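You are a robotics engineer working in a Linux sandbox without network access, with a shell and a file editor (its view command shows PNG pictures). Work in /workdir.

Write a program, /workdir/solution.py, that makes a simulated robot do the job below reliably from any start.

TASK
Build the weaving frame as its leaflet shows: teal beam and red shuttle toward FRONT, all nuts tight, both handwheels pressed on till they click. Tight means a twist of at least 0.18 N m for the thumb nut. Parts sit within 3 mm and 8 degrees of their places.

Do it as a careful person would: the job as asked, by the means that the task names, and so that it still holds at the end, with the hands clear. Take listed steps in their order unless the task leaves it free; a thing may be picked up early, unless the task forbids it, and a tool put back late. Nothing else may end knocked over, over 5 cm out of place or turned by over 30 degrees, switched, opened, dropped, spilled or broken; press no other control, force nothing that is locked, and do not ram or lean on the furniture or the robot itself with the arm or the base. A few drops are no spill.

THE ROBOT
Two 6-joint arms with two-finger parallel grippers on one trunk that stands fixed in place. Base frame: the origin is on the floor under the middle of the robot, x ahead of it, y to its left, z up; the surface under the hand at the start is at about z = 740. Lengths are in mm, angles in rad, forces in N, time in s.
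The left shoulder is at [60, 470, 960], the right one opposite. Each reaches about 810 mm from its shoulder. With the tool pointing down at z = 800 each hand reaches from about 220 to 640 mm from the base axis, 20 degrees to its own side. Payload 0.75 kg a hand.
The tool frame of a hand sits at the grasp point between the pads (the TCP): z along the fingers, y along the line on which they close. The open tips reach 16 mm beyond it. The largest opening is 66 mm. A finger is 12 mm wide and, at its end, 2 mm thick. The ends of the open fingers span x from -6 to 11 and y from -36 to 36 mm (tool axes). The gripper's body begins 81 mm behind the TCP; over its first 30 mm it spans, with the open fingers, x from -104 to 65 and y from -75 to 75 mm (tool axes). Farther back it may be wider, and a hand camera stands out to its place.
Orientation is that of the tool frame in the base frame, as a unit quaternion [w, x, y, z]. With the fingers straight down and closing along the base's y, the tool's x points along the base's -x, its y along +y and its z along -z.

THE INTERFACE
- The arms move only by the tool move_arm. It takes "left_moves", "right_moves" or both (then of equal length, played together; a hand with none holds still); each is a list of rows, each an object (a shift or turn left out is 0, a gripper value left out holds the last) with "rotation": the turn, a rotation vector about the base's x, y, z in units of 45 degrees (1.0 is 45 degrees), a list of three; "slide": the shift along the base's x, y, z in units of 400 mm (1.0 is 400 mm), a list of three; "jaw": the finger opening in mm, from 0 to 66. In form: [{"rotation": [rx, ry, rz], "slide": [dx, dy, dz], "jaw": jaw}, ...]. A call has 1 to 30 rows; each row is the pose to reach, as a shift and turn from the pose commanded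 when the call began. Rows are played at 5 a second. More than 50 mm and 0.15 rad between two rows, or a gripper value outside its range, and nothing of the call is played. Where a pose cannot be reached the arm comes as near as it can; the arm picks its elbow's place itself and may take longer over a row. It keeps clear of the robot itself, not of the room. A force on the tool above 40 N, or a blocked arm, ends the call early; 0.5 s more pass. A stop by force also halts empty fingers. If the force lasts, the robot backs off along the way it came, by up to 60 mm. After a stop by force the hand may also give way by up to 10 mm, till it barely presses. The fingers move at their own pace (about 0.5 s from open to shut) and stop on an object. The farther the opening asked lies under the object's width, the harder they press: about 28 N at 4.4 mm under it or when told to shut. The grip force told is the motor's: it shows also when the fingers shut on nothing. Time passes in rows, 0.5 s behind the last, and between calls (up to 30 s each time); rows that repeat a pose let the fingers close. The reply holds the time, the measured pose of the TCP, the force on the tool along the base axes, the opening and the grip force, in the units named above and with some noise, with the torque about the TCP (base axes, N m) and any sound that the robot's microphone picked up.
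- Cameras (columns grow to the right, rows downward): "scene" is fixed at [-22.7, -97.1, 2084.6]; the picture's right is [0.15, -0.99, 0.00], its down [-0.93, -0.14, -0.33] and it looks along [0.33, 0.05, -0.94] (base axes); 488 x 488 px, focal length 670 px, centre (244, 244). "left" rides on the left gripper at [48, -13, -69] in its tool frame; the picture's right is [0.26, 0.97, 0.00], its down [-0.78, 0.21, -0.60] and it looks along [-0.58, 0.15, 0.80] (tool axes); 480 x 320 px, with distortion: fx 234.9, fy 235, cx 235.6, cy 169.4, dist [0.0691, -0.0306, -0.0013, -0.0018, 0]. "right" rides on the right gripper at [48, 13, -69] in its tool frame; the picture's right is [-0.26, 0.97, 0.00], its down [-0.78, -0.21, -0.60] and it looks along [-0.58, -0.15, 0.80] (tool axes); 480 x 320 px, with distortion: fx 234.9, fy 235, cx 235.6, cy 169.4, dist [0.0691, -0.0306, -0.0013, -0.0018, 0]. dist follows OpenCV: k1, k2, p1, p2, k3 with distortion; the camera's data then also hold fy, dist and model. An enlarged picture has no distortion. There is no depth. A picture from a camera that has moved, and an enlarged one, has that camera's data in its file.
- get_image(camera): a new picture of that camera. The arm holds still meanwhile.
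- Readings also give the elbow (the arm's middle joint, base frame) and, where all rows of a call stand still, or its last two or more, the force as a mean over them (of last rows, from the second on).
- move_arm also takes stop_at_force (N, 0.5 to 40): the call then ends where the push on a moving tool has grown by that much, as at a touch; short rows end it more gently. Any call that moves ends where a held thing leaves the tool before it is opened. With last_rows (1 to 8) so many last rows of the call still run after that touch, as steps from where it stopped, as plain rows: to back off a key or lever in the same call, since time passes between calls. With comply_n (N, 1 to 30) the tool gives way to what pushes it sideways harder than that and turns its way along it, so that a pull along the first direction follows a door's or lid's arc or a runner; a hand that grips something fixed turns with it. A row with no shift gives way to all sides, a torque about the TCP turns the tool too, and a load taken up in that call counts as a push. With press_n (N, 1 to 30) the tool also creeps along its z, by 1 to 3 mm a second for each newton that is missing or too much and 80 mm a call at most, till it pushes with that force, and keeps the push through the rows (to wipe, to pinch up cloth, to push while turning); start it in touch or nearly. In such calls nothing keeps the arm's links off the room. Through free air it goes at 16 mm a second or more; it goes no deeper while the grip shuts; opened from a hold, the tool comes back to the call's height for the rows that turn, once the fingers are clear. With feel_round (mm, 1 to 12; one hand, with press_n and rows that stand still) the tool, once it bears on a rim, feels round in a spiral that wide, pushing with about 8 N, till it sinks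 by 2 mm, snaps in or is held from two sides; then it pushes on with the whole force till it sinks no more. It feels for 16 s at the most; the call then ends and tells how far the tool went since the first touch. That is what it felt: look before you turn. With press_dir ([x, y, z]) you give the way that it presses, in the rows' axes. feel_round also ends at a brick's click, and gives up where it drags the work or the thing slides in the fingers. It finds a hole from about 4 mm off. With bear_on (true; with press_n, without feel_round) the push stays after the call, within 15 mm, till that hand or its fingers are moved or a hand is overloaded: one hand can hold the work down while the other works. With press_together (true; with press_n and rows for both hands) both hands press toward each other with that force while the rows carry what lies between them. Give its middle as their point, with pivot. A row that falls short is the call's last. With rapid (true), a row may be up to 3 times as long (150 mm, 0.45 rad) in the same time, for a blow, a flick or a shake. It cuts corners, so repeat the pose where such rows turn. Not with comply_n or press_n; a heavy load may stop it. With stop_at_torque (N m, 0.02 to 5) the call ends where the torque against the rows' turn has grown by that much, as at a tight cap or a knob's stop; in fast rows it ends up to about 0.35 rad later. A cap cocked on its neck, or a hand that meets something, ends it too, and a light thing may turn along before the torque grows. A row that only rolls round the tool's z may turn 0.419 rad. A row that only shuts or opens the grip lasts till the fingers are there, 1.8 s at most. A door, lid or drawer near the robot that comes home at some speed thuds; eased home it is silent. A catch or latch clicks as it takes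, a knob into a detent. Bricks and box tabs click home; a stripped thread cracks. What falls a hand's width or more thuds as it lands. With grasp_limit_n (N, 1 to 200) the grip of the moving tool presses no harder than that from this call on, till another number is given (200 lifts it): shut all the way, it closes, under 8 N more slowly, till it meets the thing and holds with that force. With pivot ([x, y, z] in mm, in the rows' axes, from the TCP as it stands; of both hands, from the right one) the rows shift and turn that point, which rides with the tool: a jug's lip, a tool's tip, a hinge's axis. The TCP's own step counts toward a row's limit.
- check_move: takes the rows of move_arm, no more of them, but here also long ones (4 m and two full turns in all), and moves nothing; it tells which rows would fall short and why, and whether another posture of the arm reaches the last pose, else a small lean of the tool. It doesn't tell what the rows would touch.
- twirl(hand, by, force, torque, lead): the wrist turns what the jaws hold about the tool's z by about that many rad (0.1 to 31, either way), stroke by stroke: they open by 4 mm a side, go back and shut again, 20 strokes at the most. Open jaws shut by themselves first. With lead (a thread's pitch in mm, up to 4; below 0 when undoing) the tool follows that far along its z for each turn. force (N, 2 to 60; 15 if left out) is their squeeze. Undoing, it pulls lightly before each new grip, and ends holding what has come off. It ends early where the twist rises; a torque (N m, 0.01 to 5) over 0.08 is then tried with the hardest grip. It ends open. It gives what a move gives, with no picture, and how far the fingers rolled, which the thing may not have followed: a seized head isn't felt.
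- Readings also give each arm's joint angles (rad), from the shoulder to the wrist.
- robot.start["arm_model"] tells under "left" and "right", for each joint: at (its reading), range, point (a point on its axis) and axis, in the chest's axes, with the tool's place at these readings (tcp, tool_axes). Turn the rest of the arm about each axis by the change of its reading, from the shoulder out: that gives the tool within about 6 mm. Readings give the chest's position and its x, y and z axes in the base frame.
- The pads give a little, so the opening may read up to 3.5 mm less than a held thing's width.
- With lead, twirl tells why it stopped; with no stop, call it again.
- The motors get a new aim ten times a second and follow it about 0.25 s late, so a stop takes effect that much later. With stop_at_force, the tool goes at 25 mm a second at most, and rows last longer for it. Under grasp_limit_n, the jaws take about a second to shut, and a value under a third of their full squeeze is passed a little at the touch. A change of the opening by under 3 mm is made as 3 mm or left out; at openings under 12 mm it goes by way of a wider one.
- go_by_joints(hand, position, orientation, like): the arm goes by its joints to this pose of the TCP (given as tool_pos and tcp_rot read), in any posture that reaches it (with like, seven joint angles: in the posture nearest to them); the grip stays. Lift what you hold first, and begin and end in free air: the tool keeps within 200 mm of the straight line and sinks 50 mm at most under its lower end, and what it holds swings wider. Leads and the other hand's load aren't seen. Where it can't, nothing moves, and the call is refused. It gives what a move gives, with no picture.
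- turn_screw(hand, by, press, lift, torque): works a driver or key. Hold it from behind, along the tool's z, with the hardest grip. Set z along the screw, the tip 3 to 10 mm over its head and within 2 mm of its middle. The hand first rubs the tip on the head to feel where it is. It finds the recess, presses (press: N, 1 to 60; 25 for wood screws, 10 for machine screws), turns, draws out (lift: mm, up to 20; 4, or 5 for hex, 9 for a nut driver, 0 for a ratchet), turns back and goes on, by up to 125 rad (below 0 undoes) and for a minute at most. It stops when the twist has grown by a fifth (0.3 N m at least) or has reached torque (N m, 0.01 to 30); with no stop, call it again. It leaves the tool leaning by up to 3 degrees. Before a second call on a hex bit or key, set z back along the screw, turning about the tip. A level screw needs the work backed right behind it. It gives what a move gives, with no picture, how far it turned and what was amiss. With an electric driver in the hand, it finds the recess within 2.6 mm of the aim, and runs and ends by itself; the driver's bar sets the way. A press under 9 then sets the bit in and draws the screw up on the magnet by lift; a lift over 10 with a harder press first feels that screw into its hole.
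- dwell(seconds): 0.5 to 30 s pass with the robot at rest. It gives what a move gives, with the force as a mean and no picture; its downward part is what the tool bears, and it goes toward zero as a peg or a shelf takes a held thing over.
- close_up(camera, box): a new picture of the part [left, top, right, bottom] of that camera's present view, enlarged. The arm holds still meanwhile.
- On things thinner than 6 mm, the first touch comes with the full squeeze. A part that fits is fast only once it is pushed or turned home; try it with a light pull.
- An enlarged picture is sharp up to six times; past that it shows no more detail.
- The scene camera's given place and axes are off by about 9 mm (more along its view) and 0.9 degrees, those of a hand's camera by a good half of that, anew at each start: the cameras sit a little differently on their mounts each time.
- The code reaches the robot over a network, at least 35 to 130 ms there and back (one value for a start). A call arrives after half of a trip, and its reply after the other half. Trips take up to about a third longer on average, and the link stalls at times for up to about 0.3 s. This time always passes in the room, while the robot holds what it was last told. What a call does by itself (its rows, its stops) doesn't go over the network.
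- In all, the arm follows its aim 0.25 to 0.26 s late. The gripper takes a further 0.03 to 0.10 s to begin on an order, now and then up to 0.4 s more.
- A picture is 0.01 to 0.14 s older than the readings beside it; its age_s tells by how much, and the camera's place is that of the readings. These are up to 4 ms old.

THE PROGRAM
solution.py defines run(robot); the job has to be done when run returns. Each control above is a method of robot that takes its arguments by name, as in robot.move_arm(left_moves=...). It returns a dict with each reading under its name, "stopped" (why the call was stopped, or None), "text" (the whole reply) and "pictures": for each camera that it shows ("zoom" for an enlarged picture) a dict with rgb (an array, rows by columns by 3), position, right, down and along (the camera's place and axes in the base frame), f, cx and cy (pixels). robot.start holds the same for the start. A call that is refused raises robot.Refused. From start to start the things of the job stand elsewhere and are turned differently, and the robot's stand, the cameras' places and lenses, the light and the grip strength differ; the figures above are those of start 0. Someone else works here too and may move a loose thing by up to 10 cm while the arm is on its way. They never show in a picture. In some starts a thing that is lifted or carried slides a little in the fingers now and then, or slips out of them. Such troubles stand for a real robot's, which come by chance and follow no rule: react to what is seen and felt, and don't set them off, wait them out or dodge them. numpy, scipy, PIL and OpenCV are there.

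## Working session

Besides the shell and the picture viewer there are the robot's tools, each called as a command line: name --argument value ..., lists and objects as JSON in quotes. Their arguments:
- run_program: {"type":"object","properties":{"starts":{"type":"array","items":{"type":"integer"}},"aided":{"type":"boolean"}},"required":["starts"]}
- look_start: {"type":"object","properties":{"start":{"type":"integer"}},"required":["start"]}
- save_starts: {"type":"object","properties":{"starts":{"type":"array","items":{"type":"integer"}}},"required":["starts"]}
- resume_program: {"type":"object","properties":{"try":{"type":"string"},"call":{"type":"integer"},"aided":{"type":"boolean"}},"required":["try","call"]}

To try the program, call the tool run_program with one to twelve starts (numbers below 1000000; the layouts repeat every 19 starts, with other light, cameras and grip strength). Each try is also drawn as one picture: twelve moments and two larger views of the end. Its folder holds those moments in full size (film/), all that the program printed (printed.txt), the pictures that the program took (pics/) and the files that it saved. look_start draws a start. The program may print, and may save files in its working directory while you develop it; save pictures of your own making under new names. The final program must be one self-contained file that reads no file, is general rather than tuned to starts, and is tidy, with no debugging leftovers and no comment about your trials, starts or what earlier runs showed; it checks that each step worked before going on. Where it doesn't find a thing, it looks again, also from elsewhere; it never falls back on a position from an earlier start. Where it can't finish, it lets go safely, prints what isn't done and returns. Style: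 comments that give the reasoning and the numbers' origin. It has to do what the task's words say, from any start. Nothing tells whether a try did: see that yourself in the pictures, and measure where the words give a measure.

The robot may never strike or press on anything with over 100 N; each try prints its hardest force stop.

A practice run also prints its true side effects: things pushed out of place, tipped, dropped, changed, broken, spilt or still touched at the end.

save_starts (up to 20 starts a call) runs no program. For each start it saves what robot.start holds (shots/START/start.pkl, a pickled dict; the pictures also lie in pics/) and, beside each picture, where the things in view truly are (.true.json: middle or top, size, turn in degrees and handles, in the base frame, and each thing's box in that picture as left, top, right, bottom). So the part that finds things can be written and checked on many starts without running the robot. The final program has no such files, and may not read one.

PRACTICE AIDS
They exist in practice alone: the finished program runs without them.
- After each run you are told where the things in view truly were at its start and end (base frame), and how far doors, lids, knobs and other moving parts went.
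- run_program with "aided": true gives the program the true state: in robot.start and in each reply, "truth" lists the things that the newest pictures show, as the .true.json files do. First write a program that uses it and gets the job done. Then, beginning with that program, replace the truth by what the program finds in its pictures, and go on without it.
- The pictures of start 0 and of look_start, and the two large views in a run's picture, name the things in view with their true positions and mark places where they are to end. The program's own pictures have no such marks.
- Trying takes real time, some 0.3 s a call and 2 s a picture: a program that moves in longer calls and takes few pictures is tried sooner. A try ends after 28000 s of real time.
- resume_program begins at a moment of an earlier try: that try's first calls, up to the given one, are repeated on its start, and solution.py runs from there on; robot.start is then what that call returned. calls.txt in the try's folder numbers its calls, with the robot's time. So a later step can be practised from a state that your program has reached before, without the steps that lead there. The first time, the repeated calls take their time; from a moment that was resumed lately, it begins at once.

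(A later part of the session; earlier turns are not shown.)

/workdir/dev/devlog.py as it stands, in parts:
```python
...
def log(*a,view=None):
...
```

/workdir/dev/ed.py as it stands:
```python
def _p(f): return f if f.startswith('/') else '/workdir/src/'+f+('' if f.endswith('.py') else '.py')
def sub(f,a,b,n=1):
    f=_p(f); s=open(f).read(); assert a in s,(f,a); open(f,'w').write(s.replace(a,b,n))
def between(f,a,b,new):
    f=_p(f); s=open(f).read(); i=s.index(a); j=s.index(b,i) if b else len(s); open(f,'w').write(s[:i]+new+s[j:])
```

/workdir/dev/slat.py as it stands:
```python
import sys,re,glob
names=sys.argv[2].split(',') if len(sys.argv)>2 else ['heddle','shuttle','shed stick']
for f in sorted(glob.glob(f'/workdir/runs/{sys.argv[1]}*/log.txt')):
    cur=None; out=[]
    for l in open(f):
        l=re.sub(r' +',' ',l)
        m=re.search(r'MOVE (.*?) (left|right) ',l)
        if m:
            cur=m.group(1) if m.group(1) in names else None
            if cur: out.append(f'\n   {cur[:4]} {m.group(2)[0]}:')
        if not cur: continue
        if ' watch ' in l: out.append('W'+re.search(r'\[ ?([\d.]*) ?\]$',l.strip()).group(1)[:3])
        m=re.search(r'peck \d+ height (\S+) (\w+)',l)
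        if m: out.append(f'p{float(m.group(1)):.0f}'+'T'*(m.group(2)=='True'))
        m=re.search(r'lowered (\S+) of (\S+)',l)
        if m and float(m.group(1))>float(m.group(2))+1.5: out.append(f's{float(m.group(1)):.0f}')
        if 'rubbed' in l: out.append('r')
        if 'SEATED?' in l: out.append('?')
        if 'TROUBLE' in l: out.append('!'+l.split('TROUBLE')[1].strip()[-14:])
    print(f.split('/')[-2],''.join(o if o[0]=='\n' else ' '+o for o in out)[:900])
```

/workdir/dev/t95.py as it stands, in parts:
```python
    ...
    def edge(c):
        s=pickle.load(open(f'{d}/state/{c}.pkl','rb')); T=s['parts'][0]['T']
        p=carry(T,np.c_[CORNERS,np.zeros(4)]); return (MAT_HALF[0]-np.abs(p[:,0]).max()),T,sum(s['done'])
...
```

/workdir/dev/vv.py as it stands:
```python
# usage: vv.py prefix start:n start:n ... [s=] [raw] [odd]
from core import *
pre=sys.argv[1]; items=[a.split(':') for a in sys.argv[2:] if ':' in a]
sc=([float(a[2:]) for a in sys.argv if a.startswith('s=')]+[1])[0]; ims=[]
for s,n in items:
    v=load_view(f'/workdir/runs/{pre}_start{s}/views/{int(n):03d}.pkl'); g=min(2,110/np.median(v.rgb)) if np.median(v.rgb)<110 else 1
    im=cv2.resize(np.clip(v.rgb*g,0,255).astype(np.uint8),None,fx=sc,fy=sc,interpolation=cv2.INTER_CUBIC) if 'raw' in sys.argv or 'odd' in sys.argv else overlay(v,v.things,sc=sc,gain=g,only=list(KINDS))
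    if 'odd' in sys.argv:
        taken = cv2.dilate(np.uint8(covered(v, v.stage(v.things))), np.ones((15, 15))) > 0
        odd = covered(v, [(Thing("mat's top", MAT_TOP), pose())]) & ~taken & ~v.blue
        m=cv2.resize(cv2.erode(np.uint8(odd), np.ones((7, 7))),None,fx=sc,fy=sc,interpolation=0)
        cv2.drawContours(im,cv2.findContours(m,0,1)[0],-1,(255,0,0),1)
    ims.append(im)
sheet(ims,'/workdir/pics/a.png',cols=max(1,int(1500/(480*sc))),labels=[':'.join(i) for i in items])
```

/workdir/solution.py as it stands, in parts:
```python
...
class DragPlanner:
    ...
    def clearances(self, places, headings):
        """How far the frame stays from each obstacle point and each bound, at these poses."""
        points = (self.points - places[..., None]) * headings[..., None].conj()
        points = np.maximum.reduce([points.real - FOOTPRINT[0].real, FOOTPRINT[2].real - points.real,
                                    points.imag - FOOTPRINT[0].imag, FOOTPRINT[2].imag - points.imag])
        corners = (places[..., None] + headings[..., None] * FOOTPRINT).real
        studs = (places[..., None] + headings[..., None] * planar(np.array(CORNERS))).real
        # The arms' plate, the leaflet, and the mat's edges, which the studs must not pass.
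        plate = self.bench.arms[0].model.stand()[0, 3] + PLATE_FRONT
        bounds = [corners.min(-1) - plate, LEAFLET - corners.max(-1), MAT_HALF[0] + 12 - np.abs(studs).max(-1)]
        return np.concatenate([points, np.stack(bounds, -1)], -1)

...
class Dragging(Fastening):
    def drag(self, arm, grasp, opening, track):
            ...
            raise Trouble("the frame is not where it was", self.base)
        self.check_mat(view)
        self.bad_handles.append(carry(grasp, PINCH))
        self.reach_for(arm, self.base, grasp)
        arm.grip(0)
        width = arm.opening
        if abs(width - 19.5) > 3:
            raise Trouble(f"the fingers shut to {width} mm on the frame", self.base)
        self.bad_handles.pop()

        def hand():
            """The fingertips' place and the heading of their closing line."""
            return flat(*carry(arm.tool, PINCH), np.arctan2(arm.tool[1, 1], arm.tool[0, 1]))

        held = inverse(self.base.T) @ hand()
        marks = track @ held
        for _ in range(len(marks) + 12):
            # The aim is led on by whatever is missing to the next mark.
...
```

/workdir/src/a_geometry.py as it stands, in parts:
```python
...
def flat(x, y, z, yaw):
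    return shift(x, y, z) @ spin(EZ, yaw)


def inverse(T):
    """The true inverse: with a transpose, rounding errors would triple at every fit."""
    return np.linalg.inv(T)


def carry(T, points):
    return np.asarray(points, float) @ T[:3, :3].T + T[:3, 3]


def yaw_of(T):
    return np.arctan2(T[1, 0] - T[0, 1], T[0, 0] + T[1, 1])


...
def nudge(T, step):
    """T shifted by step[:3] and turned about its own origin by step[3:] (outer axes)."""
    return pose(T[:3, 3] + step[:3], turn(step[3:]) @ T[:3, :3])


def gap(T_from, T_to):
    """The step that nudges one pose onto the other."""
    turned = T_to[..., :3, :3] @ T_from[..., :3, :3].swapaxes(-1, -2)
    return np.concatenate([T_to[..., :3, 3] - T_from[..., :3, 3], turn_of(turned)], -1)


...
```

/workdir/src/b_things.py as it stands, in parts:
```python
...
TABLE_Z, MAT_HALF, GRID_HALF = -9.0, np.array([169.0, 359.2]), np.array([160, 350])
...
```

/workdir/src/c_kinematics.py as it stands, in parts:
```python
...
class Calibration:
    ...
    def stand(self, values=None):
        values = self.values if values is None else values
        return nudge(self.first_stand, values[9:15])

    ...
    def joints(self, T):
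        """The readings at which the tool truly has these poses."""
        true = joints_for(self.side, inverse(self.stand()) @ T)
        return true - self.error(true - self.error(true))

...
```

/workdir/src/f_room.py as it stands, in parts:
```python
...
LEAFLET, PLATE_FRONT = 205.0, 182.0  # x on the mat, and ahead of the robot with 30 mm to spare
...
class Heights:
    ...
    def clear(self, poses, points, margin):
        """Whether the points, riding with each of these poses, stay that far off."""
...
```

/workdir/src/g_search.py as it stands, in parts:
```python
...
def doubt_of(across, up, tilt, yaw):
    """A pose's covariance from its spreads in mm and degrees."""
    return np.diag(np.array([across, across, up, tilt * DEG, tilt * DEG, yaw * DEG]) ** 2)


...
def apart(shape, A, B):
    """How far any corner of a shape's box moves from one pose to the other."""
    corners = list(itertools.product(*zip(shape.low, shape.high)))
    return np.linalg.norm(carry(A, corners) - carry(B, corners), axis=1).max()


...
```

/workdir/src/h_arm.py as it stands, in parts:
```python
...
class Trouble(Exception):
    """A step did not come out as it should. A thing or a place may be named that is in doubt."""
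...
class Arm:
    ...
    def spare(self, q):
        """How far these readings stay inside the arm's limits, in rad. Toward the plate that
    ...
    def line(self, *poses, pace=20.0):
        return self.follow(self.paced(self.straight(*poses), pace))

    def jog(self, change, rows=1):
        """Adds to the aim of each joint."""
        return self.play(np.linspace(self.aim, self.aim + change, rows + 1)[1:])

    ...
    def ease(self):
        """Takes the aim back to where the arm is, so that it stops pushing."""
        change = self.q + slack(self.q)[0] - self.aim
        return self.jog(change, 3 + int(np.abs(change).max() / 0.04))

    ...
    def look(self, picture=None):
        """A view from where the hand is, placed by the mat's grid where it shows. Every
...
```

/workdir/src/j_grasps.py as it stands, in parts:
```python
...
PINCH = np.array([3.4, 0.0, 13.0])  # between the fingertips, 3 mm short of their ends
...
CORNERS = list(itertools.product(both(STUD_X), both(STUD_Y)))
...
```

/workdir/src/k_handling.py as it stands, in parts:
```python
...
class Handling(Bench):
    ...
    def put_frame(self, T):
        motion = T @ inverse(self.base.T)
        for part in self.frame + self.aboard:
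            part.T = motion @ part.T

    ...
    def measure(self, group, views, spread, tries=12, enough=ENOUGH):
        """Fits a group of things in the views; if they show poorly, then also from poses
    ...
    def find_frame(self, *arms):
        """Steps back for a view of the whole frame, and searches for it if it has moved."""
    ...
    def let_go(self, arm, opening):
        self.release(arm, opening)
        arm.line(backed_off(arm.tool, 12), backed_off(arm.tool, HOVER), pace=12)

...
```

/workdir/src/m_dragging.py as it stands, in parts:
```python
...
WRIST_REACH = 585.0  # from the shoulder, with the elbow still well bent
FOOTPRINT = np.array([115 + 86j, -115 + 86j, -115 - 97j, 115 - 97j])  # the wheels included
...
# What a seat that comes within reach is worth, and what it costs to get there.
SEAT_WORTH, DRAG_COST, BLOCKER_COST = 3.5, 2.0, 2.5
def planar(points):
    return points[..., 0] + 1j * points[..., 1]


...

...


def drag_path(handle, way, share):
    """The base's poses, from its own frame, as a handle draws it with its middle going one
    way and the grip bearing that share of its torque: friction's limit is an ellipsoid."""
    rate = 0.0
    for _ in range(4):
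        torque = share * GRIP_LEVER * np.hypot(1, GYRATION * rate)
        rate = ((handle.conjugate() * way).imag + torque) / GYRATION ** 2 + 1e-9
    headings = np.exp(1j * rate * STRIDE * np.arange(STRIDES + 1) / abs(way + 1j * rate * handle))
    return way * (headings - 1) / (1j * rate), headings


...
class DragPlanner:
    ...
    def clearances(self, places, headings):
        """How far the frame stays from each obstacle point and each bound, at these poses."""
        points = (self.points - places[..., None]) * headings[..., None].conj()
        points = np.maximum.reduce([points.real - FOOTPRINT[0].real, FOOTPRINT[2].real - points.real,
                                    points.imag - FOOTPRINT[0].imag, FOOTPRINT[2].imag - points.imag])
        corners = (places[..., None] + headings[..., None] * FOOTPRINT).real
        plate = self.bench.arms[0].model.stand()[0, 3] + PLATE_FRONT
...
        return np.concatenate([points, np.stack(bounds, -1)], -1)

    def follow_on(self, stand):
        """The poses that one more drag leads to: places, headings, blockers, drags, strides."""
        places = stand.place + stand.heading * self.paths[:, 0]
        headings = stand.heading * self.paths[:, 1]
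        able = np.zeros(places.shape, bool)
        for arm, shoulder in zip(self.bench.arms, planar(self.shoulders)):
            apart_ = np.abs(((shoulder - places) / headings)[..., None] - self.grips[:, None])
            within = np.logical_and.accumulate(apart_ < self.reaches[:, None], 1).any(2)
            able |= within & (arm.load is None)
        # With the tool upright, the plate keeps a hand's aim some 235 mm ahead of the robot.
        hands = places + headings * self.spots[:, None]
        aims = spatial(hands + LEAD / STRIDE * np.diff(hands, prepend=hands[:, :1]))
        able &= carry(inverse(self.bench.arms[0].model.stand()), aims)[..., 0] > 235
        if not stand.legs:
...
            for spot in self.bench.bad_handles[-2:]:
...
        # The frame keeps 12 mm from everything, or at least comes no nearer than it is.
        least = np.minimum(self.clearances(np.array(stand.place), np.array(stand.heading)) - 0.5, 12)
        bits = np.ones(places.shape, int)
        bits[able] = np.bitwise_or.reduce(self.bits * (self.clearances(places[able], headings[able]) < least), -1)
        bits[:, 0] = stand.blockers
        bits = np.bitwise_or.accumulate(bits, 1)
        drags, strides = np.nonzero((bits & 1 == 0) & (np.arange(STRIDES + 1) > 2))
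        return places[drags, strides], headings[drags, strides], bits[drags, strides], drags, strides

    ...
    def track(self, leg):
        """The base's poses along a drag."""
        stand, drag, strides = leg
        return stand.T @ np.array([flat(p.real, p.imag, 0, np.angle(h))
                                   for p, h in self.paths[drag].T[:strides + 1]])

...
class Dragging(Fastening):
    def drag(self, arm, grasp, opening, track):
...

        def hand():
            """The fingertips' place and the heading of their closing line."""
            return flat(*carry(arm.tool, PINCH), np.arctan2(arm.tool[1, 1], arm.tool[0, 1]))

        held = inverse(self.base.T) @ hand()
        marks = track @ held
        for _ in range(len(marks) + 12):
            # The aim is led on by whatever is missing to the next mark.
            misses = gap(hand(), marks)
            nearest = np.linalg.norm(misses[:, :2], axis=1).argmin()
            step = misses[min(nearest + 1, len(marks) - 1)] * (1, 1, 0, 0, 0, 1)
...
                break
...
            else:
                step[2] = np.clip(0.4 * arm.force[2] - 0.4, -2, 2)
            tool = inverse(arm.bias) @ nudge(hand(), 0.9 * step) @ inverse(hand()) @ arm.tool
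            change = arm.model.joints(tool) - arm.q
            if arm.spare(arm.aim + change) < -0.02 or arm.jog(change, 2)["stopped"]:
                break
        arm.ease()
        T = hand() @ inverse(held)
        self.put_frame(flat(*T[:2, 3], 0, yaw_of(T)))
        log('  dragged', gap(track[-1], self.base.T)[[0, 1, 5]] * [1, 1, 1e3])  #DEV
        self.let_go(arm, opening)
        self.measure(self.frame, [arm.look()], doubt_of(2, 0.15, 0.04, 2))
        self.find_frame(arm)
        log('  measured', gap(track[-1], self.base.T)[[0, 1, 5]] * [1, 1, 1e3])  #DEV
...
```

```bash
cd /workdir; rm -rf dev/src_bak5; cp -r src dev/src_bak5; cd dev; cat > /tmp/x.py <<'EOF'
from ed import *
sub('m_dragging','''FOOTPRINT = np.array([115 + 86j, -115 + 86j, -115 - 97j, 115 - 97j])  # the wheels included
''','''FOOTPRINT = np.array([115 + 86j, -115 + 86j, -115 - 97j, 115 - 97j])  # the wheels included
# A corner sinks once its stud is over the mat's edge, and then it catches on the way back.
STUDS = np.array([complex(*corner) for corner in CORNERS])
CAUGHT = 22.0  # N; a free drag reads 17 at the most, and at 23 the mat comes along
''')
sub('m_dragging','''def drag_path(handle, way, share):''','''def on_mat(places, headings):
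    """How far each stud stays from the mat's near and far edges, at these poses."""
    return MAT_HALF[0] - np.abs((np.asarray(places)[..., None] + np.asarray(headings)[..., None] * STUDS).real)


def drag_path(handle, way, share):''')
sub('m_dragging','''                for spot in self.bench.bad_handles[-2:]:
                    cost[np.linalg.norm(carry(self.to_base @ tools[0], PINCH) - spot) < 10] = np.inf
''','')
sub('m_dragging','''        studs = (places[..., None] + headings[..., None] * planar(np.array(CORNERS))).real
        # The arms' plate, the leaflet, and the mat's edges, which the studs must not pass.
        plate = self.bench.arms[0].model.stand()[0, 3] + PLATE_FRONT
        bounds = [corners.min(-1) - plate, LEAFLET - corners.max(-1), MAT_HALF[0] + 12 - np.abs(studs).max(-1)]
''','''        plate = self.bench.arms[0].model.stand()[0, 3] + PLATE_FRONT
        bounds = [corners.min(-1) - plate, LEAFLET - corners.max(-1), on_mat(places, headings).min(-1)]
''')
sub('m_dragging','''        # The frame keeps 12 mm from everything, or at least comes no nearer than it is.
''','''        if not stand.legs:
            # The next drag shuns the handles that have just failed. A corner that has sunk can
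            # be lifted back only from near by.
            for spot in self.bench.bad_handles[-2:]:
                able &= np.abs(self.spots - planar(spot))[:, None] > 10
            room = on_mat(stand.place, stand.heading)
            able &= (np.abs(self.spots - STUDS[room.argmin()])[:, None] < 85) | (room.min() > 0)
        # The frame keeps 12 mm from everything, or at least comes no nearer than it is.
''')
between('m_dragging','        self.bad_handles.pop()\n',None,'''
        def hand():
            """The fingertips' place and the heading of their closing line."""
            return flat(*carry(arm.tool, PINCH), np.arctan2(arm.tool[1, 1], arm.tool[0, 1]))

        held = inverse(self.base.T) @ hand()
        marks = track @ held
        for _ in range(len(marks) + 12):
            # The aim is led on by whatever is missing to the next mark.
            misses = gap(hand(), marks)
            nearest = np.linalg.norm(misses[:, :2], axis=1).argmin()
            step = misses[min(nearest + 1, len(marks) - 1)] * (1, 1, 0, 0, 0, 1)
            pull, T = np.linalg.norm(arm.force[:2]), hand() @ inverse(held)
            log('   drag', nearest, step[[0, 1, 5]] * [1, 1, 1e3], arm.force, arm.torque[2], arm.opening, misses[0, 2])  #DEV
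            if arm.opening > width + 2 or pull > CAUGHT or np.linalg.norm(step[:2]) < 3:
                break
            # It is neither lifted nor pressed down, unless it sticks at the mat's edge.
            if pull > 15 and on_mat(planar(T[:3, 3]), np.exp(1j * yaw_of(T))).min() < 8 and misses[0, 2] > -5:
                step = 0.25 * step + (0, 0, 4, 0, 0, 0)
            else:
                step[2] = np.clip(0.4 * arm.force[2] - 0.4, -2, 2)
            tool = inverse(arm.bias) @ nudge(hand(), 0.9 * step) @ inverse(hand()) @ arm.tool
            change = arm.model.joints(tool) - arm.q
            if arm.spare(arm.aim + change) < -0.02 or arm.jog(change, 2)["stopped"]:
                break
        arm.ease()
        T = hand() @ inverse(held)
        self.put_frame(flat(*T[:2, 3], 0, yaw_of(T)))
        log('  dragged', gap(track[-1], self.base.T)[[0, 1, 5]] * [1, 1, 1e3])  #DEV
        self.let_go(arm, opening)
        self.measure(self.frame, [arm.look()], doubt_of(2, 0.15, 0.04, 2))
        self.find_frame(arm)
        log('  measured', gap(track[-1], self.base.T)[[0, 1, 5]] * [1, 1, 1e3])  #DEV
        missing, whole = (apart(self.base.shape, T, track[-1]) for T in (self.base.T, track[0]))
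        if missing > max(0.6 * whole, 20):
            raise Trouble("the frame does not follow the hand")
        self.bad_handles.clear()
''')
EOF
PYTHONPATH=. python /tmp/x.py; cd ..; grep -n "def apart" -A6 src/*.py; cd dev; for s in 96 97 92 95; do echo "== $s"; grep -vE "steer|follow|CHECKP" ../runs/062_start$s/log.txt | grep -v "not on its stud" | grep -B5 "TROUBLE" | sed 's/  */ /g' | cut -c1-140; done
```

```text
src/g_search.py:168:def apart(shape, A, B):
src/g_search.py-169-    """How far any corner of a shape's box moves from one pose to the other."""
src/g_search.py-170-    corners = list(itertools.product(*zip(shape.low, shape.high)))
src/g_search.py-171-    return np.linalg.norm(carry(A, corners) - carry(B, corners), axis=1).max()
src/g_search.py-172-
src/g_search.py-173-
src/g_search.py-174-def overlaps(thing, other):
== 96
[69 157s 342] odd 0.0
[74 162s 347] reached [ 1.04 0.64 -0.44]
[75 163s 350] gripped 19.4 20
[77 165s 355] #26 look left True [ 0.1 -0.1 -0.1 0.1 0.2 -0.9] 0 0.63
[77 165s 355] measure side 1 tries 0 0.88 [ 0.22 0.96 0.37 14.49 -0.12 3.97]
[77 165s 356] TROUBLE no free way for the left arm 
--
[945 1537s 3808] #153 look right True [ 0.1 -0.1 -0.2 -1.2 -3.1 0.4] 4 0.57
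[945 1537s 3809] measure base 14 tries 0 0.74 [ 0.63 -0.37 -0.03 0.08 0.05 -3.25]
[945 1537s 3809] measure wheel 1 tries 6 0.69 [-0.12 0.59 -0.3 -0.42 -2. 1.51]
[945 1537s 3809] SEATED? wheel True 0.71 [-0.12 0.59 -0.3 -0.42 -2. 1.51]
[945 1537s 3814] PLAN [(-74, -7, 70)] [] 11.15
[946 1547s 3822] TROUBLE no free way for the left arm 
[952 1562s 3835] #154 look right False [0. 0. 0. 0. 0. 0.] False 0.57
[952 1562s 3835] frame 0.67 [-0.53 0.05 0.42 3.71 0.79 1.78]
[952 1562s 3835] measure base 14 tries 0 0.68 [ 0.11 -0. 0.18 0.5 -0.14 -0.73]
[952 1562s 3842] PLAN [(-74, -7, 70)] [] 10.26
[953 1573s 3850] TROUBLE no free way for the left arm 
--
[987 1630s 4011] shoved 12 [] [ 5.63 -10.04 3.59] [-4.11 -1.44 21.7 ] [-0.42 -1.21 0.03 -4.16 -5.84 15.74]
[988 1633s 4038] shoved 18 [] [13.14 -9.39 2.38] [-6.31 -2.44 22.69] [-0.74 -1.87 0.22 -1. -8.48 18.46]
[989 1635s 4050] >> 'stopped in row 6 (right hand): the arm was blocked (hand on something outside); the commanded pose is now the measured 
[989 1635s 4050] shoved 23 [] [ 0.61 2.2 -3.4 ] [0.3 0.7 0.9] [ -0.71 -2.12 2.6 3.56 -17.39 3.8 ]
[992 1639s 4072] lagging [ 5.3 -1.73 6.89 5.85 -20.17 0.06] [ 0.54 1.06 0.83 0.69 1.17 -2.77]
[995 1642s 4076] TROUBLE the wheel does not click on its stub 
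== 97
[17 18s 23] #5 look left True [ 0.2 -2.2 1.7 4.6 2.8 -1.6] 2 3.78
[19 21s 27] #6 look left True [ 1.2 0.1 -1. 1.8 4.3 -1.8] 1 2.55
[21 24s 30] #7 look left False [0. 0. 0. 0. 0. 0.] False 1.23
[23 27s 34] #8 look left False [0. 0. 0. 0. 0. 0.] False 1.28
[25 30s 37] #9 look left False [0. 0. 0. 0. 0. 0.] False 1.65
[25 30s 37] TROUBLE the left hand's views of the mat do not agree 
--
[42 51s 67] #14 look left True [ 0.2 -2.3 1.7 5.3 1.1 -2.2] 2 3.91
[44 54s 72] #15 look left False [ 6.7 -0.5 1.5 1.9 26. 4. ] False 2.63
[46 57s 77] #16 look left False [ 1.2 0.4 0.2 2. 4. -1. ] False 2.69
[48 60s 81] #17 look left True [ 0.8 0.2 -0.2 0.1 -2.9 1.2] 1 2.94
[50 63s 85] #18 look left False [0. 0. 0. 0. 0. 0.] False 1.39
[50 63s 85] TROUBLE the left hand's views of the mat do not agree 
--
[570 788s 1571] measure cap 1 tries 0 0.89 [ 0.35 -0.48 -0.78 -20.66 6.77 -4.11]
[570 788s 1571] SEATED? cap True 1.31 [ 0.35 -0.48 -0.78 -20.66 6.77 -4.11]
[570 788s 1571] MOVE nut left 2.34 to [-95. 70.] lean [ 0. 0. -1.]
[574 801s 1585] #107 look left True [ 0.5 0.2 -0.1 -0.3 2.2 -0.5] 1 0.57
[574 801s 1585] measure nut 1 tries 12 0.07 [-0.14 0.1 -0.01 -1.15 -0.62 -0.01]
[574 801s 1585] TROUBLE the nut is not where it was 
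== 92
[1128 1712s 4709] #158 look right True [ 0.2 -0.2 0.3 -0.5 0.5 0.9] 1 0.57
[1128 1712s 4709] measure base 15 tries 0 0.93 [-0.52 1.05 -0.01 0.12 -0.07 -2.5 ]
[1128 1712s 4709] measure base 15 tries 0 0.79 [ 0.43 -0.68 0.09 0.18 0.36 -0.22]
[1128 1712s 4709] measure heddle 1 tries 8 0.59 [ 1.1 12.58 -0.01 228.54 -20.55 -21.65]
[1128 1712s 4709] peck 3 height 29.73 True [ 2.83 -13.26 -29.73 -224.75 -13.93 56.48]
[1128 1712s 4709] TROUBLE the heddle has turned too far in the fingers 
--
[1256 1898s 5198] measure base 15 tries 0 0.74 [-0.42 -0.02 0.01 0. -0.19 -1.29]
[1256 1898s 5198] SEATED? heddle [[0.27, 0.16, 0.19, 0.25, 0.27, 0.25, 0.81, 0.23], [0.24, 0.19, 0.25, 0.22, 0.23, 0.24, 0.69, 0.22], [0.33,
[1258 1906s 5205] #173 look right True [-0.4 0.4 -0.1 -0.9 -1.5 0.7] 2 0.57
[1258 1906s 5205] measure base 15 tries 0 0.76 [ 0.56 0.29 -0.13 -0.08 0.45 -2.41]
[1258 1906s 5206] SEATED? heddle [[0.26, 0.16, 0.23, 0.24, 0.27, 0.27, 0.81, 0.21], [0.24, 0.2, 0.26, 0.22, 0.24, 0.26, 0.68, 0.22], [0.33, 
[1258 1906s 5206] TROUBLE the heddle does not sit in its place 
== 95
[1024 1567s 3917] #152 look right True [ 0.5 -0.3 0. 2.4 1.7 -0.5] 1 0.59
[1024 1567s 3917] measure wheel 1 tries 0 0.94 [ 0.36 -0.43 1.2 -9. 0.12 -2.94]
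[1031 1593s 3960] holding [ 3.63 -4.98 23.18] [ 0.99 0.16 -7.74 -1.81 -2.74 -1.18]
[1033 1593s 3964] #153 look right False [0. 0. 0. 0. 0. 0.] False 0.58
[1033 1593s 3964] measure wheel 1 tries 12 0.48 [ 0.11 -0.14 0.46 -0.47 2.67 -2.72]
[1033 1593s 3964] TROUBLE the wheel does not show in the hand 
```

```bash
cd /workdir/dev; awk '{c=substr($1,2)+0} c>=1075 && c<=1345' ../runs/062_start92/log.txt | grep -E "peck|lowered|slid|rubbed|MOVE|TROUBLE|watch|measure heddle|PLAN|found|gripped" | sed 's/  */ /g' | cut -c1-135
```

```text
[1085 1649s 4479] lowered 6.02 of 0 owed 17.99 [-0.71 -0.77 -6.02 -2.6 4.15 -0.91] [0.91 1.22 3.89]
[1086 1654s 4499] slid [ 0.73 10.18 -0.02] [ 0.65 8.2 -2.84] [-0.97 -5.6 6.02]
[1094 1661s 4525] lowered 3.45 of 0 owed 11.14 [-0.36 -1.54 -3.45 -6.08 1.71 2.99] [-2.67 -6.03 5.53]
[1096 1670s 4554] slid [ -1.27 -17.72 0.03] [ -0.63 -13.54 6.48] [3.52 6.26 1.86]
[1110 1682s 4604] lowered 9.69 of 0 owed 16.55 [-0.58 -1.05 -9.69 1.67 5.31 0.78] [1.28 3.33 3.78]
[1111 1687s 4623] rubbed [1.4] [ 0.52 0.54 -1.57] [ 0.99 -0.99 0. 0.02] [3.42 6.35 1.06]
[1112 1693s 4642] rubbed [2.8] [ 0.28 -0.49 -1.48] [ 1.98 -1.98 0. -0. ] [ 6.23 10.89 -1.17]
[1113 1698s 4664] rubbed [4.2] [-0.84 -0.12 -2.5 ] [ 2.97 -2.97 0. -0.05] [ 5.94 10.08 -1.76]
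[1116 1699s 4672] measure heddle 1 tries 12 0.44 [ 4.38 10.76 2.16 192.6 -64.66 58.1 ]
[1116 1699s 4672] peck 2 height 9.52 False [ -7.87 -9.47 -9.52 -98.43 138.55 37.28]
[1126 1712s 4707] lowered 29.89 of 29.5 owed 1.85 [ 0.71 0.17 -29.89 7.98 0.05 1.25] [-4.52 -5.47 -0.16]
[1128 1712s 4709] measure heddle 1 tries 8 0.59 [ 1.1 12.58 -0.01 228.54 -20.55 -21.65]
[1128 1712s 4709] peck 3 height 29.73 True [ 2.83 -13.26 -29.73 -224.75 -13.93 56.48]
[1128 1712s 4709] TROUBLE the heddle has turned too far in the fingers 
[1135 1730s 4737] PLAN [(-72, -6, 2)] [] 9.33
[1166 1767s 4866] MOVE heddle right 2.12 to [0. 0.] lean [ 0. 0.26 -0.97]
[1168 1777s 4879] watch 189 [3.]
[1172 1787s 4895] measure heddle 1 tries 6 0.63 [ 0.06 -0.92 -0.37 0.77 2.79 -7.69]
[1172 1787s 4895] peck 0 height 51.31 True [ 0.48 -2.59 -51.31 2.57 4. -7.07]
[1181 1796s 4912] lowered 28.82 of 29.5 owed 0 [ 0.2 -0.06 -28.82 -5.14 -11.38 0.5 ] [-0.9 1.09 1.7 ]
[1183 1796s 4915] measure heddle 1 tries 7 0.63 [-0.19 -0.02 0.1 3.01 3.27 -8.58]
[1183 1796s 4915] peck 1 height 28.57 False [ 0.17 -0.84 -28.57 -6.93 -10.79 0.26]
[1185 1798s 4924] lowered 21.88 of 22.5 owed 0 [ 1.09 2.1 -21.88 6.73 -15.77 -0.27] [-2.37 -2.03 0.72]
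[1187 1798s 4926] measure heddle 1 tries 6 0.63 [ -0.2 -0.07 0.29 4.14 3.88 -10.55]
[1187 1798s 4926] peck 2 height 21.77 False [ 0.99 1.45 -21.77 6.14 -14.94 -1.87]
[1197 1808s 4958] lowered 3.45 of 0.0 owed 7.86 [-1.23 1. -3.45 -7.91 -6.96 6.04] [-2.55 -6.12 8.93]
[1198 1811s 4970] slid [-0.23 4.99 0. ] [-0.6 5.28 0.41] [-1.45 -2.22 2.81]
[1207 1818s 4997] lowered 3.74 of 0 owed 11.83 [-0.36 -1.1 -3.74 -1.13 5.87 -0.27] [-1.65 -1.32 4.11]
[1208 1824s 5015] slid [ 0.53 -11.74 -0.01] [ 0.55 -12.28 -0.29] [-0.45 3.29 -0.7 ]
[1217 1832s 5042] lowered 3.35 of 0 owed 11.88 [-0.68 -0.74 -3.35 -0.14 5.5 0.95] [-1.22 -2.21 5.91]
[1218 1838s 5063] slid [-0.59 13.11 0.01] [-0.58 11.71 0.11] [-2.9 -4.63 4.63]
[1229 1847s 5096] lowered 2.95 of 0 owed 12.58 [ 0.07 -0.51 -2.95 0.43 5.81 -4.67] [-1.96 -0.92 3.32]
[1231 1856s 5127] slid [ 0.85 -18.85 -0.01] [ 0.09 -11.24 6.88] [3.5 7.95 1.56]
[1244 1868s 5165] lowered 0.35 of 0 owed 9.15 [-0.32 -0.75 -0.35 -1.38 -4.5 2.09] [-1.87 -1.83 1.02]
[1258 1906s 5206] TROUBLE the heddle does not sit in its place 
[1266 1922s 5221] measure heddle 1 tries 5 0.66 [ 1.96 0.1 0.22 -7.13 -13.55 -5.06]
[1266 1922s 5221] MOVE heddle left 2.25 to [0. 0.] lean [ 0. -0.26 -0.97]
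[1268 1929s 5227] measure heddle 1 tries 9 0.57 [-0.49 0.77 0.39 -5.06 7.07 11.21]
[1273 1934s 5234] gripped 7.0 8
[1275 1936s 5239] measure heddle 1 tries 1 0.75 [ -0.58 -0.83 -1.13 -17.03 -0.21 5.87]
[1276 1938s 5242] watch 277 [2.82]
[1279 1941s 5248] measure heddle 1 tries 7 0.62 [ 0.05 -1.81 0.9 -24.33 -0.52 0.95]
[1279 1941s 5248] peck 0 height 54.55 False [ -0.44 0.98 -54.55 19.18 8.63 6.15]
[1290 1952s 5264] lowered 29.08 of 29.5 owed 2.92 [ 0.72 0.42 -29.08 6.03 -10.23 -1.1 ] [-3.15 2.54 1.59]
[1292 1952s 5266] measure heddle 1 tries 8 0.59 [-0. -0.25 1.17 7.71 1.47 4.83]
[1292 1952s 5266] peck 1 height 28.89 False [ 1.56 0.85 -28.89 4.4 -9.45 -2.08]
[1296 1956s 5280] lowered 21.98 of 22.5 owed 0 [ -0.37 -1.71 -21.98 -8.3 -6.25 1.71] [-0.86 3.08 -0.01]
[1298 1956s 5283] measure heddle 1 tries 6 0.63 [ 0.05 -1.15 1.24 2.57 1.91 8.54]
[1298 1956s 5283] peck 2 height 22.99 False [ 0.51 -0.17 -22.99 -11.79 -7.65 -6.82]
[1309 1967s 5320] lowered 1.98 of 0.0 owed 6.06 [-0.65 1.17 -1.98 1.46 -4. -1.82] [-1.02 1.62 8.89]
[1310 1970s 5332] slid [-0.21 5. -0. ] [-0.04 5.4 -0.14] [ 2.69 -4.14 0.22]
[1321 1979s 5364] lowered 2.28 of 0 owed 12.12 [-0.12 -0.14 -2.28 -3.95 4.85 0.24] [-1.49 -0.22 3.4 ]
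[1322 1985s 5389] slid [ 0.55 -12.88 0. ] [ 0.56 -10.33 -1.27] [-2.9 5.07 5.48]
[1328 1990s 5411] lowered 0.5 of 0 owed 5.2 [-0.13 -0.09 -0.5 0.26 0.52 -1.34] [-1.38 4.1 5.58]
[1331 1994s 5417] MOVE shuttle right 3.45 to [-30. 0.] lean [ 0. -0.26 -0.97]
[1339 2008s 5433] gripped 9.9 6
[1343 2021s 5451] watch 279 [3.08]
```

```bash
cd /workdir/dev; grep -n "#[0-9]* look" ../runs/062_start92/log.txt | awk '{print $1,$4,$6}' | tr -d '[' | awk -F: '{print $2}' | awk '$1>=1040 && $1<=1335' | tr '\n' ';'; echo; awk '{c=substr($1,2)+0} c>=1035 && c<=1086' ../runs/062_start92/log.txt | grep -E "peck|lowered|slid|rubbed|MOVE|TROUBLE|watch|measure heddle|PLAN|found|gripped" | sed 's/  */ /g' | cut -c1-135;  awk '{c=substr($1,2)+0} c>=1187 && c<=1245' ../runs/062_start92/log.txt | grep -E "steer" | sed 's/  */ /g' | sed 's/\] \[[^]]*\] \[/] [/' | cut -c1-100
```

```text
1115 #155 left;1116 #156 right;1127 #157 left;1128 #158 right;1135 #159 left;1137 #160 left;1164 #161 left;1166 #162 left;1171 #163 left;1172 #164 right;1182 #165 left;1183 #166 right;1186 #167 left;1187 #168 right;1247 #169 left;1250 #170 left;1252 #171 left;1256 #172 right;1258 #173 right;1264 #174 left;1266 #175 left;1268 #176 left;1275 #177 left;1278 #178 right;1279 #179 left;1291 #180 right;1292 #181 left;1297 #182 right;1298 #183 left;1331 #184 right;1334 #185 right;
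[1035 1582s 4229] lowered 10.98 of 0 owed 14.92 [ -0.3 -0.9 -10.98 0. 3.37 -0.24] [-1.14 -2.61 3.71]
[1036 1588s 4249] rubbed [1.4] [ 0.86 1.09 -1.96] [ 0.99 -0.99 0. 0.02] [3.72 6.16 1.26]
[1037 1593s 4270] rubbed [2.8] [ 0.32 -0.18 -2.11] [ 1.98 -1.98 0. -0. ] [ 4.09 6.56 -1.54]
[1038 1599s 4292] rubbed [4.2] [-0.27 -2.43 -4.36] [ 2.97 -2.97 0. -0.05] [ 3.8 6.15 -1.44]
[1050 1609s 4329] lowered 10.24 of 0.0 owed 17.13 [ -0.65 -0.53 -10.24 48.83 40.33 -3.54] [-0.14 -1.49 4.8 ]
[1051 1614s 4349] rubbed [1.4] [ 0.5 0.75 -3.02] [ 0.99 -0.99 0. 0.02] [ 4.5 6.67 -0.64]
[1061 1623s 4382] lowered 6.42 of 0.0 owed 11.8 [-0.44 -0.39 -6.42 57.11 51.47 1.25] [ 0.23 -0.29 3.3 ]
[1062 1626s 4393] slid [ 0.36 4.99 -0.01] [ 0.76 3.11 -3.07] [-1.87 -6.02 6.22]
[1070 1632s 4418] lowered 3.6 of 0 owed 11.36 [-0.28 -1.62 -3.6 -6.19 2.97 -2.8 ] [-1.74 -2.52 3.42]
[1071 1637s 4435] slid [-0.7 -9.8 0.02] [-0.38 -6.16 3.26] [4.58 8.17 0.05]
[1085 1649s 4479] lowered 6.02 of 0 owed 17.99 [-0.71 -0.77 -6.02 -2.6 4.15 -0.91] [0.91 1.22 3.89]
[1086 1654s 4499] slid [ 0.73 10.18 -0.02] [ 0.65 8.2 -2.84] [-0.97 -5.6 6.02]
[1188 1800s 4932] steer [-0.14 2.62 -0.76 4.28 -2.86 -0. ] [ 1.11 -0.28 0.89]
[1189 1801s 4935] steer [-0.57 1.93 -0.99 -0.13 2.99 -1.63] [0.7 0.21 0.99]
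[1190 1802s 4938] steer [-0.18 0.7 -2. -6.14 -0.54 -3.26] [-0.38 -1.1 0.7 ]
[1191 1803s 4940] steer [ -0.3 -0.12 -2. -10.15 -0.6 -2.2 ] [1.12 0.02 2.49]
[1192 1804s 4943] steer [ -0.6 -0.42 -2. -11.18 0.44 -1.9 ] [-0.25 -1.9 3.51]
[1193 1804s 4946] steer [ -0.44 -1. -1.83 -12.68 0.04 -1.56] [ 0.25 -1.29 3.7 ]
[1194 1805s 4949] steer [ -0.56 -1.31 -1.4 -14.64 -1.35 0.75] [-0.82 -2.3 5.81]
[1195 1806s 4952] steer [ -0.02 -0.44 -2. -11.45 -4.87 3.46] [-1.02 -2.81 5.11]
[1196 1807s 4955] steer [ -0.35 -0.38 -2. -11.15 -4.16 3.51] [-0.41 -2.9 6.21]
[1199 1812s 4974] steer [ 0. -0. -2. 0. 0. 0.] [ 1.94 3.23 -1.52]
[1200 1813s 4976] steer [-0.01 -0.18 -2. -0.75 -0.05 0.21] [ 0.59 0.41 -1.11]
[1201 1814s 4979] steer [ 0.18 -0.85 -2. -3.02 -0.46 1.69] [-0. -0. -0.6]
[1202 1814s 4982] steer [ 0.18 -0.95 -2. -3.19 -0.38 1.68] [-2.28 -1.53 0.42]
[1203 1815s 4985] steer [-0.05 -1.24 -1.61 -4.73 1.58 0.64] [1.19 2.32 2.59]
[1204 1816s 4988] steer [ 0.1 -1.16 -1.72 -2.68 3.54 -1.93] [-3.26 -2.24 1.53]
[1205 1817s 4992] steer [-0.06 -1.13 -1.77 -2.27 4.42 -2.73] [-2.28 -0.83 1.52]
[1206 1818s 4994] steer [-0.23 -1.15 -1.7 -1.71 5.46 -1.63] [-1.73 -2.42 4.72]
[1209 1825s 5020] steer [ 0. -0. -2. 0. 0. -0.] [ 1.17 1.52 -1.11]
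[1210 1826s 5023] steer [-0.09 -1.18 -1.69 -3.28 2.38 -0.32] [ 0.97 2.21 -0.11]
[1211 1827s 5025] steer [-0.08 -1.17 -1.7 -3.41 2.47 -0.25] [0.25 3.61 0.59]
[1212 1828s 5028] steer [ 0.39 -0.61 -2. -1.51 0.32 0.05] [-1.08 -1.32 -0.09]
[1213 1829s 5030] steer [-0. -0.35 -2. -0.85 0.42 -1.38] [-1.08 -1.41 0.61]
[1214 1829s 5033] steer [-0. -0.35 -2. -0.85 0.42 -1.38] [-2.17 -1.63 0.82]
[1215 1830s 5036] steer [-0.24 -0.49 -2. 0.45 3.79 -0.63] [-1.64 -2.62 3.32]
[1216 1831s 5039] steer [-0.24 -0.46 -2. 0.82 3.75 0.82] [-2.43 -2.63 4.42]
[1219 1839s 5068] steer [ 0. -0. -2. 0. 0. -0.] [ 1.14 3.62 -0.91]
[1220 1840s 5071] steer [ 0.05 0.55 -2. 2.35 0.58 -0.97] [ 1.26 1.92 -1.11]
[1221 1841s 5074] steer [ 0.05 0.54 -2. 2.27 0.62 -0.97] [-1.98 -1.53 -0.18]
[1222 1842s 5077] steer [ 0.05 0.44 -2. 2.1 0.71 -0.99] [-2.09 -0.83 0.22]
[1223 1842s 5080] steer [-0.13 -1.81 -1.1 -5.69 1.42 1.6 ] [-0.4 -0.21 -0.1 ]
[1224 1843s 5083] steer [ 0.22 -2.38 -0.84 -8.9 0.44 2.16] [0.47 2.51 0.99]
[1225 1844s 5085] steer [ 0.09 -1.33 -1.51 -4.61 1.36 0.3 ] [-1.11 1.19 1.61]
[1226 1845s 5088] steer [ 0.01 -1.23 -1.62 -4.29 2.04 0.03] [-1.39 0.18 1.21]
[1227 1846s 5090] steer [-0.11 -1.25 -1.6 -4.71 2.48 0.31] [0.31 1.51 4.9 ]
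[1228 1847s 5093] steer [ 0.18 -0.51 -2. 0.51 5.69 -4.77] [-2.96 -1.74 2.62]
[1232 1858s 5132] steer [ 0. -0. -2. 0. 0. 0.] [ 1.55 2.82 -0.92]
[1233 1858s 5135] steer [-0.12 -0.27 -2. -0.99 0.23 0.19] [ 1.18 0.92 -0.91]
[1234 1859s 5138] steer [-0.31 -1.01 -1.89 -4.06 1.23 -1.52] [ 0.68 1.21 -1.01]
[1235 1860s 5141] steer [-0.25 -0.26 -2. -0.97 0.71 -1.32] [-1. -0.52 -0.79]
[1236 1861s 5144] steer [-0.38 -0.29 -2. -1.83 1.53 -0.92] [0.39 1.01 0.2 ]
[1237 1862s 5147] steer [-0.58 -0.93 -1.83 -5.02 2.54 1.39] [1.38 1.52 0.89]
[1238 1862s 5150] steer [ 0.06 0.52 -2. -0.27 -0.77 0.71] [-2.77 -2.34 -0.18]
[1239 1863s 5151] steer [ 0.04 0.64 -2. -0.16 -1.57 1.12] [-1.17 -2.02 -0.29]
[1240 1864s 5153] steer [-0.1 0.32 -2. -0.55 -2.25 0.72] [-1.77 -2.13 0.32]
[1241 1865s 5155] steer [-0.04 0.32 -2. -0.09 -3.32 1.84] [-2.78 -1.34 -0.08]
[1242 1866s 5158] steer [-0.08 -0.19 -2. -0.48 -4.09 3.45] [-1.77 -2.33 -0.48]
[1243 1867s 5162] steer [-0.26 -0.1 -2. -0.21 -4.3 3.37] [-1.86 -2.73 0.12]
```

```bash
cd /workdir/dev; python vv.py 062 92:167 92:168 92:169 92:178 s=1.5
```

```text
(no output)
```

View /workdir/pics/a.png

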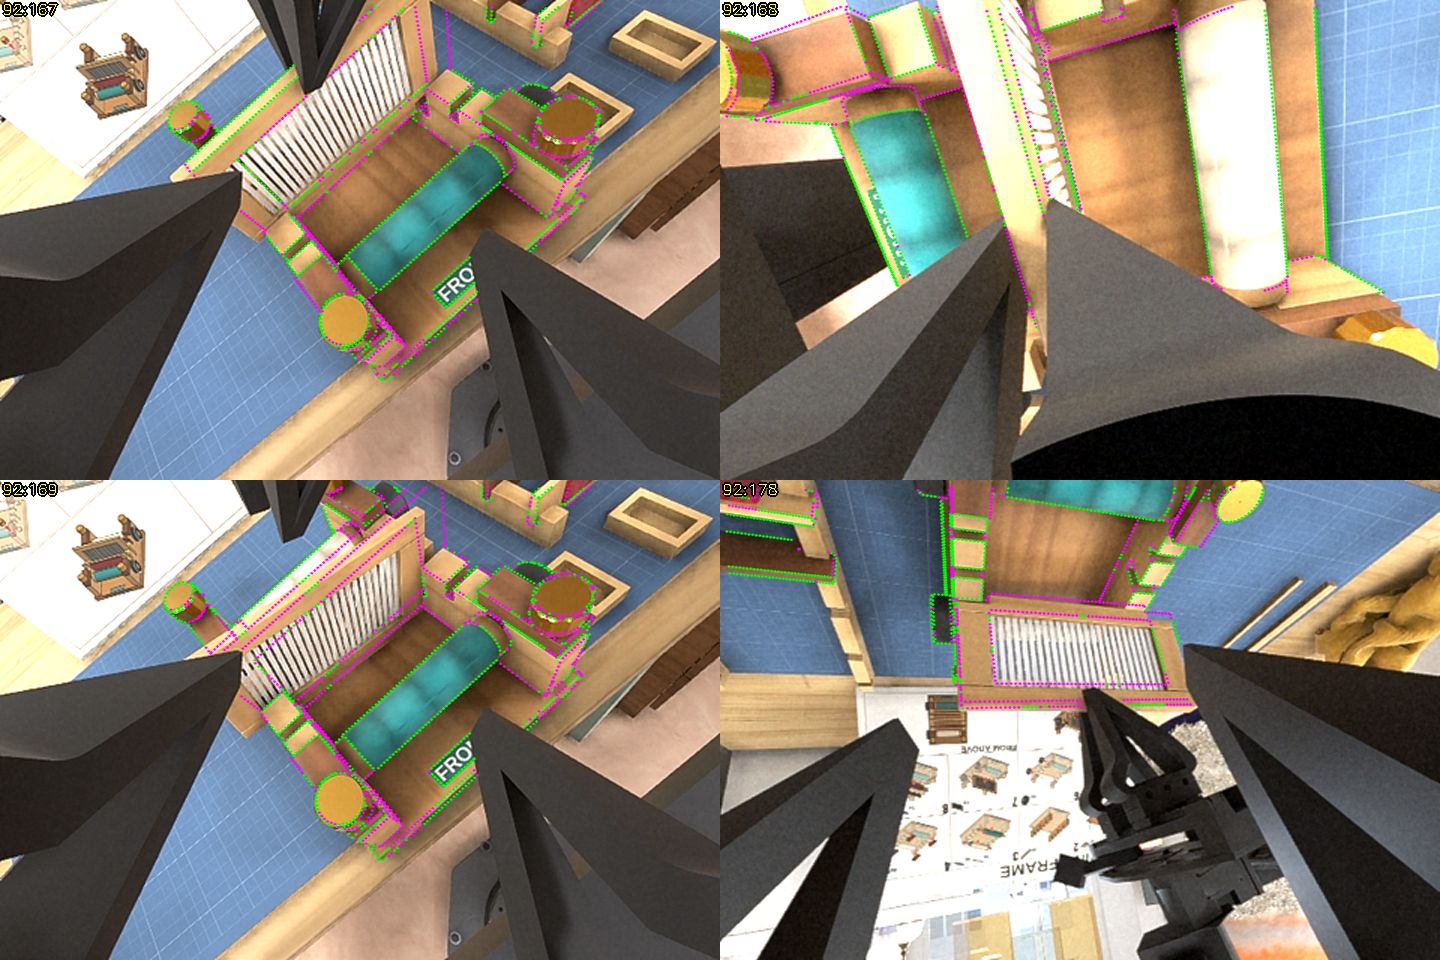

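```bash
cd /workdir/dev; awk '{c=substr($1,2)+0} c>=990 && c<=1036' ../runs/062_start92/log.txt | grep -E "peck|lowered|slid|rubbed|MOVE|TROUBLE|watch|measure heddle|PLAN|found|gripped|look" | sed 's/  */ /g' | cut -c1-125; python slat.py 062; cat ../src/d_edges.py | sed -n '/^def fit(/,$p'
```

```text
[991 1524s 4021] lowered 4.32 of 0.0 owed 11.3 [-0.34 -1.43 -4.32 -2.75 -2.03 0.58] [ 0.66 -1.28 5.4 ]
[992 1527s 4031] slid [ 0.36 4.99 -0.01] [ 1.07 5.22 -0.52] [ 0.45 -0.58 5.8 ]
[1001 1535s 4057] lowered 3.84 of 0 owed 11.45 [-0.35 -0.02 -3.84 1.89 0.26 -0.11] [-2.13 -2.92 3.72]
[1002 1540s 4077] slid [ -0.78 -10.9 0.02] [ -1.04 -11.67 -0.33] [1.09 0.92 0.29]
[1013 1550s 4110] lowered 3.63 of 0 owed 14.23 [-0.33 -0.54 -3.63 -1.19 2.85 -0.2 ] [-3.07 -6.64 4.33]
[1014 1556s 4134] slid [ 1.01 14.14 -0.02] [ 1.64 15.36 0.15] [ 0.06 -1.49 5.7 ]
[1022 1563s 4159] lowered 3.79 of 0 owed 11.3 [-0.55 -0.87 -3.79 -1.23 6.22 1.28] [-1.11 -2.91 6.51]
[1024 1573s 4196] slid [ -1.47 -20.48 0.03] [ -0.84 -16.47 7.95] [2.3 7.14 0.97]
[1035 1582s 4229] lowered 10.98 of 0 owed 14.92 [ -0.3 -0.9 -10.98 0. 3.37 -0.24] [-1.14 -2.61 3.71]
[1036 1588s 4249] rubbed [1.4] [ 0.86 1.09 -1.96] [ 0.99 -0.99 0. 0.02] [3.72 6.16 1.26]
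062_start88 
   hedd r: W2.7 p53T p29 p20 ?
   shut r: W3.3 p37T p15 p8 s2 s2 s2 ? ?
   shed r: W6.3 p35T p16 p6 s6 s6 s6 s6 s5 r r r p6T p14 p7 s4 s4 s3 s3 ? ? ? ? ? ? ? ? ? ? ? ? ? ? ? ? ? ? ? ? ?
062_start89 
   hedd r: W2.8 p53 p29 p19 s8 ?
   shed r: W6.6 p40 p16 p6 s4 s4 s4 s3 s3 r r r p3 p15 p7 s5 s4 s3 s3 s2 ? ?
   shut r: W3.3 p35T p16 p8 s4 ? ? ? ? ? ? ? ? ? ? ? ? ? ? ? ? ? ? ? ? ? ? ?
062_start90 
   hedd r: W3.2 p53T p30 p20 s4 s2 ?
   shut r: W2.7 p45T p14 p5 ? ?
   shed r: W6.1 p34T p16 p7 ? ? ? ? ? ? ? ? ? ? ? ? ? ? ? ? ? ? ? ? ?
062_start91 
   hedd r: W2.8 p51T p30 p21 ?
   shed r: W4.4 p40T p15 p6 ?
   shut r: W2.9 p38 p12 p7 ? ? ? ? ? ? ? ? ? ? ? ? ? ? ? ? ? ? ? ? ?
062_start92 
   hedd r: W3.2 p50T p24 s4 s4 s4 s4 s11 r r r s10 r s6 s4 s6 s3 s10 r r r p10 p30T !in the fingers
   hedd r: W3. p51T p29 p22 s3 s4 s3 s3 ? ? ? ? !t in its place
   hedd l: W2.8 p55 p29 p23 s2 s2 ?
   shut r: W3.0 p41T p14 p7 ? ?
   shed r: W5. p33T p15 p4 ? ? ? ? ? ? ? ? ? ? ? ? ? ? ? ? ? ? ? ?
062_start93 
   hedd r: W3.2 p59 p28 p22 ?
   shut r: W3.4 p33T p16 p8 ? ?
   shed r: W4.0 p37T p19T p14 p7 ? ? ? ? ? ? ? ? ? ? ? ? ? ? ? ? ? ? ? ?
062_start94 
   hedd r: W2.9 p51 p29 p23 ?
   shed r: W6.2 p33T p14T p15 p6 ? ?
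   shut r: W3.2 p37T p16 p7 ? ? ? ? ? ? ? ? ? ? ? ? ? ? ? ? ? ? ? ?
062_start95 
   hedd r: W2.9 p49T p28 s26 r p19 s2 s2 s3 ?
   shut r: W3.2 p38T p13 p7T p13 p7T s5 ?
   shed r: W8.1 p39T p13 p6 ? ? ? ? ? ? ? ? ? ? ? ? ? ? ? ? ? ? ? ? ? ? ?
062_start96 
   hedd r: W3.0 p48T p30 p20 ?
   shut r: W6.7 p34T p15 p3 s2 ? ?
   shed r: W2.7 p37 p13 p7 ? ? ? ? ? ? ? ? ? ? ? ? ? ? ? ? ? ? ? ?
062_start97 
   hedd r: W2.8 p49T p29 p21 ?
   shut r: W3.2 p35T p15 p8 ? ?
   shed r: W5.3 p38T p14 p7 ? ? ? ? ? ? ? ? ? ? ? ? ? ? ? ? ? ? ? ? ?
062_start98 
062_start99 
   hedd r: W3.1 p53T p30 p23 ?
   shut r: W3.3 p36T p16 s11 r r p7 ? ?
   shed r: W7.6 p36 p13 p7 ? ? ? ? ? ? ? ? ? ? ? ? ? ? ? ? ? ? ? ? ?
def fit(group, views, things, spread, reaches, poses=None, search=None, start=None):
    """Shifts and turns a group of things, as one, onto their edges in the views.

    start, spread: the first thing's pose beforehand and its covariance. poses: where to begin.
    search: steps to try out first. Returns the new poses, their covariance and the agreement."""
    poses = [thing.world for thing in group] if poses is None else poses
    start = poses[0] if start is None else start
    others = [[(t, T) for t, T in view.stage(things) if t not in group] for view in views]
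    for round_, reach in enumerate(reaches):
        rows = []
        for view, rest in zip(views, others):
            stage = rest + list(zip(group, poses))
            for thing in group:
                edges = Edges(view, stage, thing, reach, 3.0 if reach < 3 else 5.0)
                if edges.count:
                    rows.append((edges, edges.jacobian(poses[0][:3, 3])))
        step = None
        if search is not None and round_ == 0:
            step, reach = sweep(rows, search, 1.5), 3.0
        step, doubt = settle(rows, gap(poses[0], start), spread, reach, step)
        motion = nudge(poses[0], step) @ inverse(poses[0])
        poses = [motion @ T for T in poses]
    return poses, doubt, agreement(rows, step)
```

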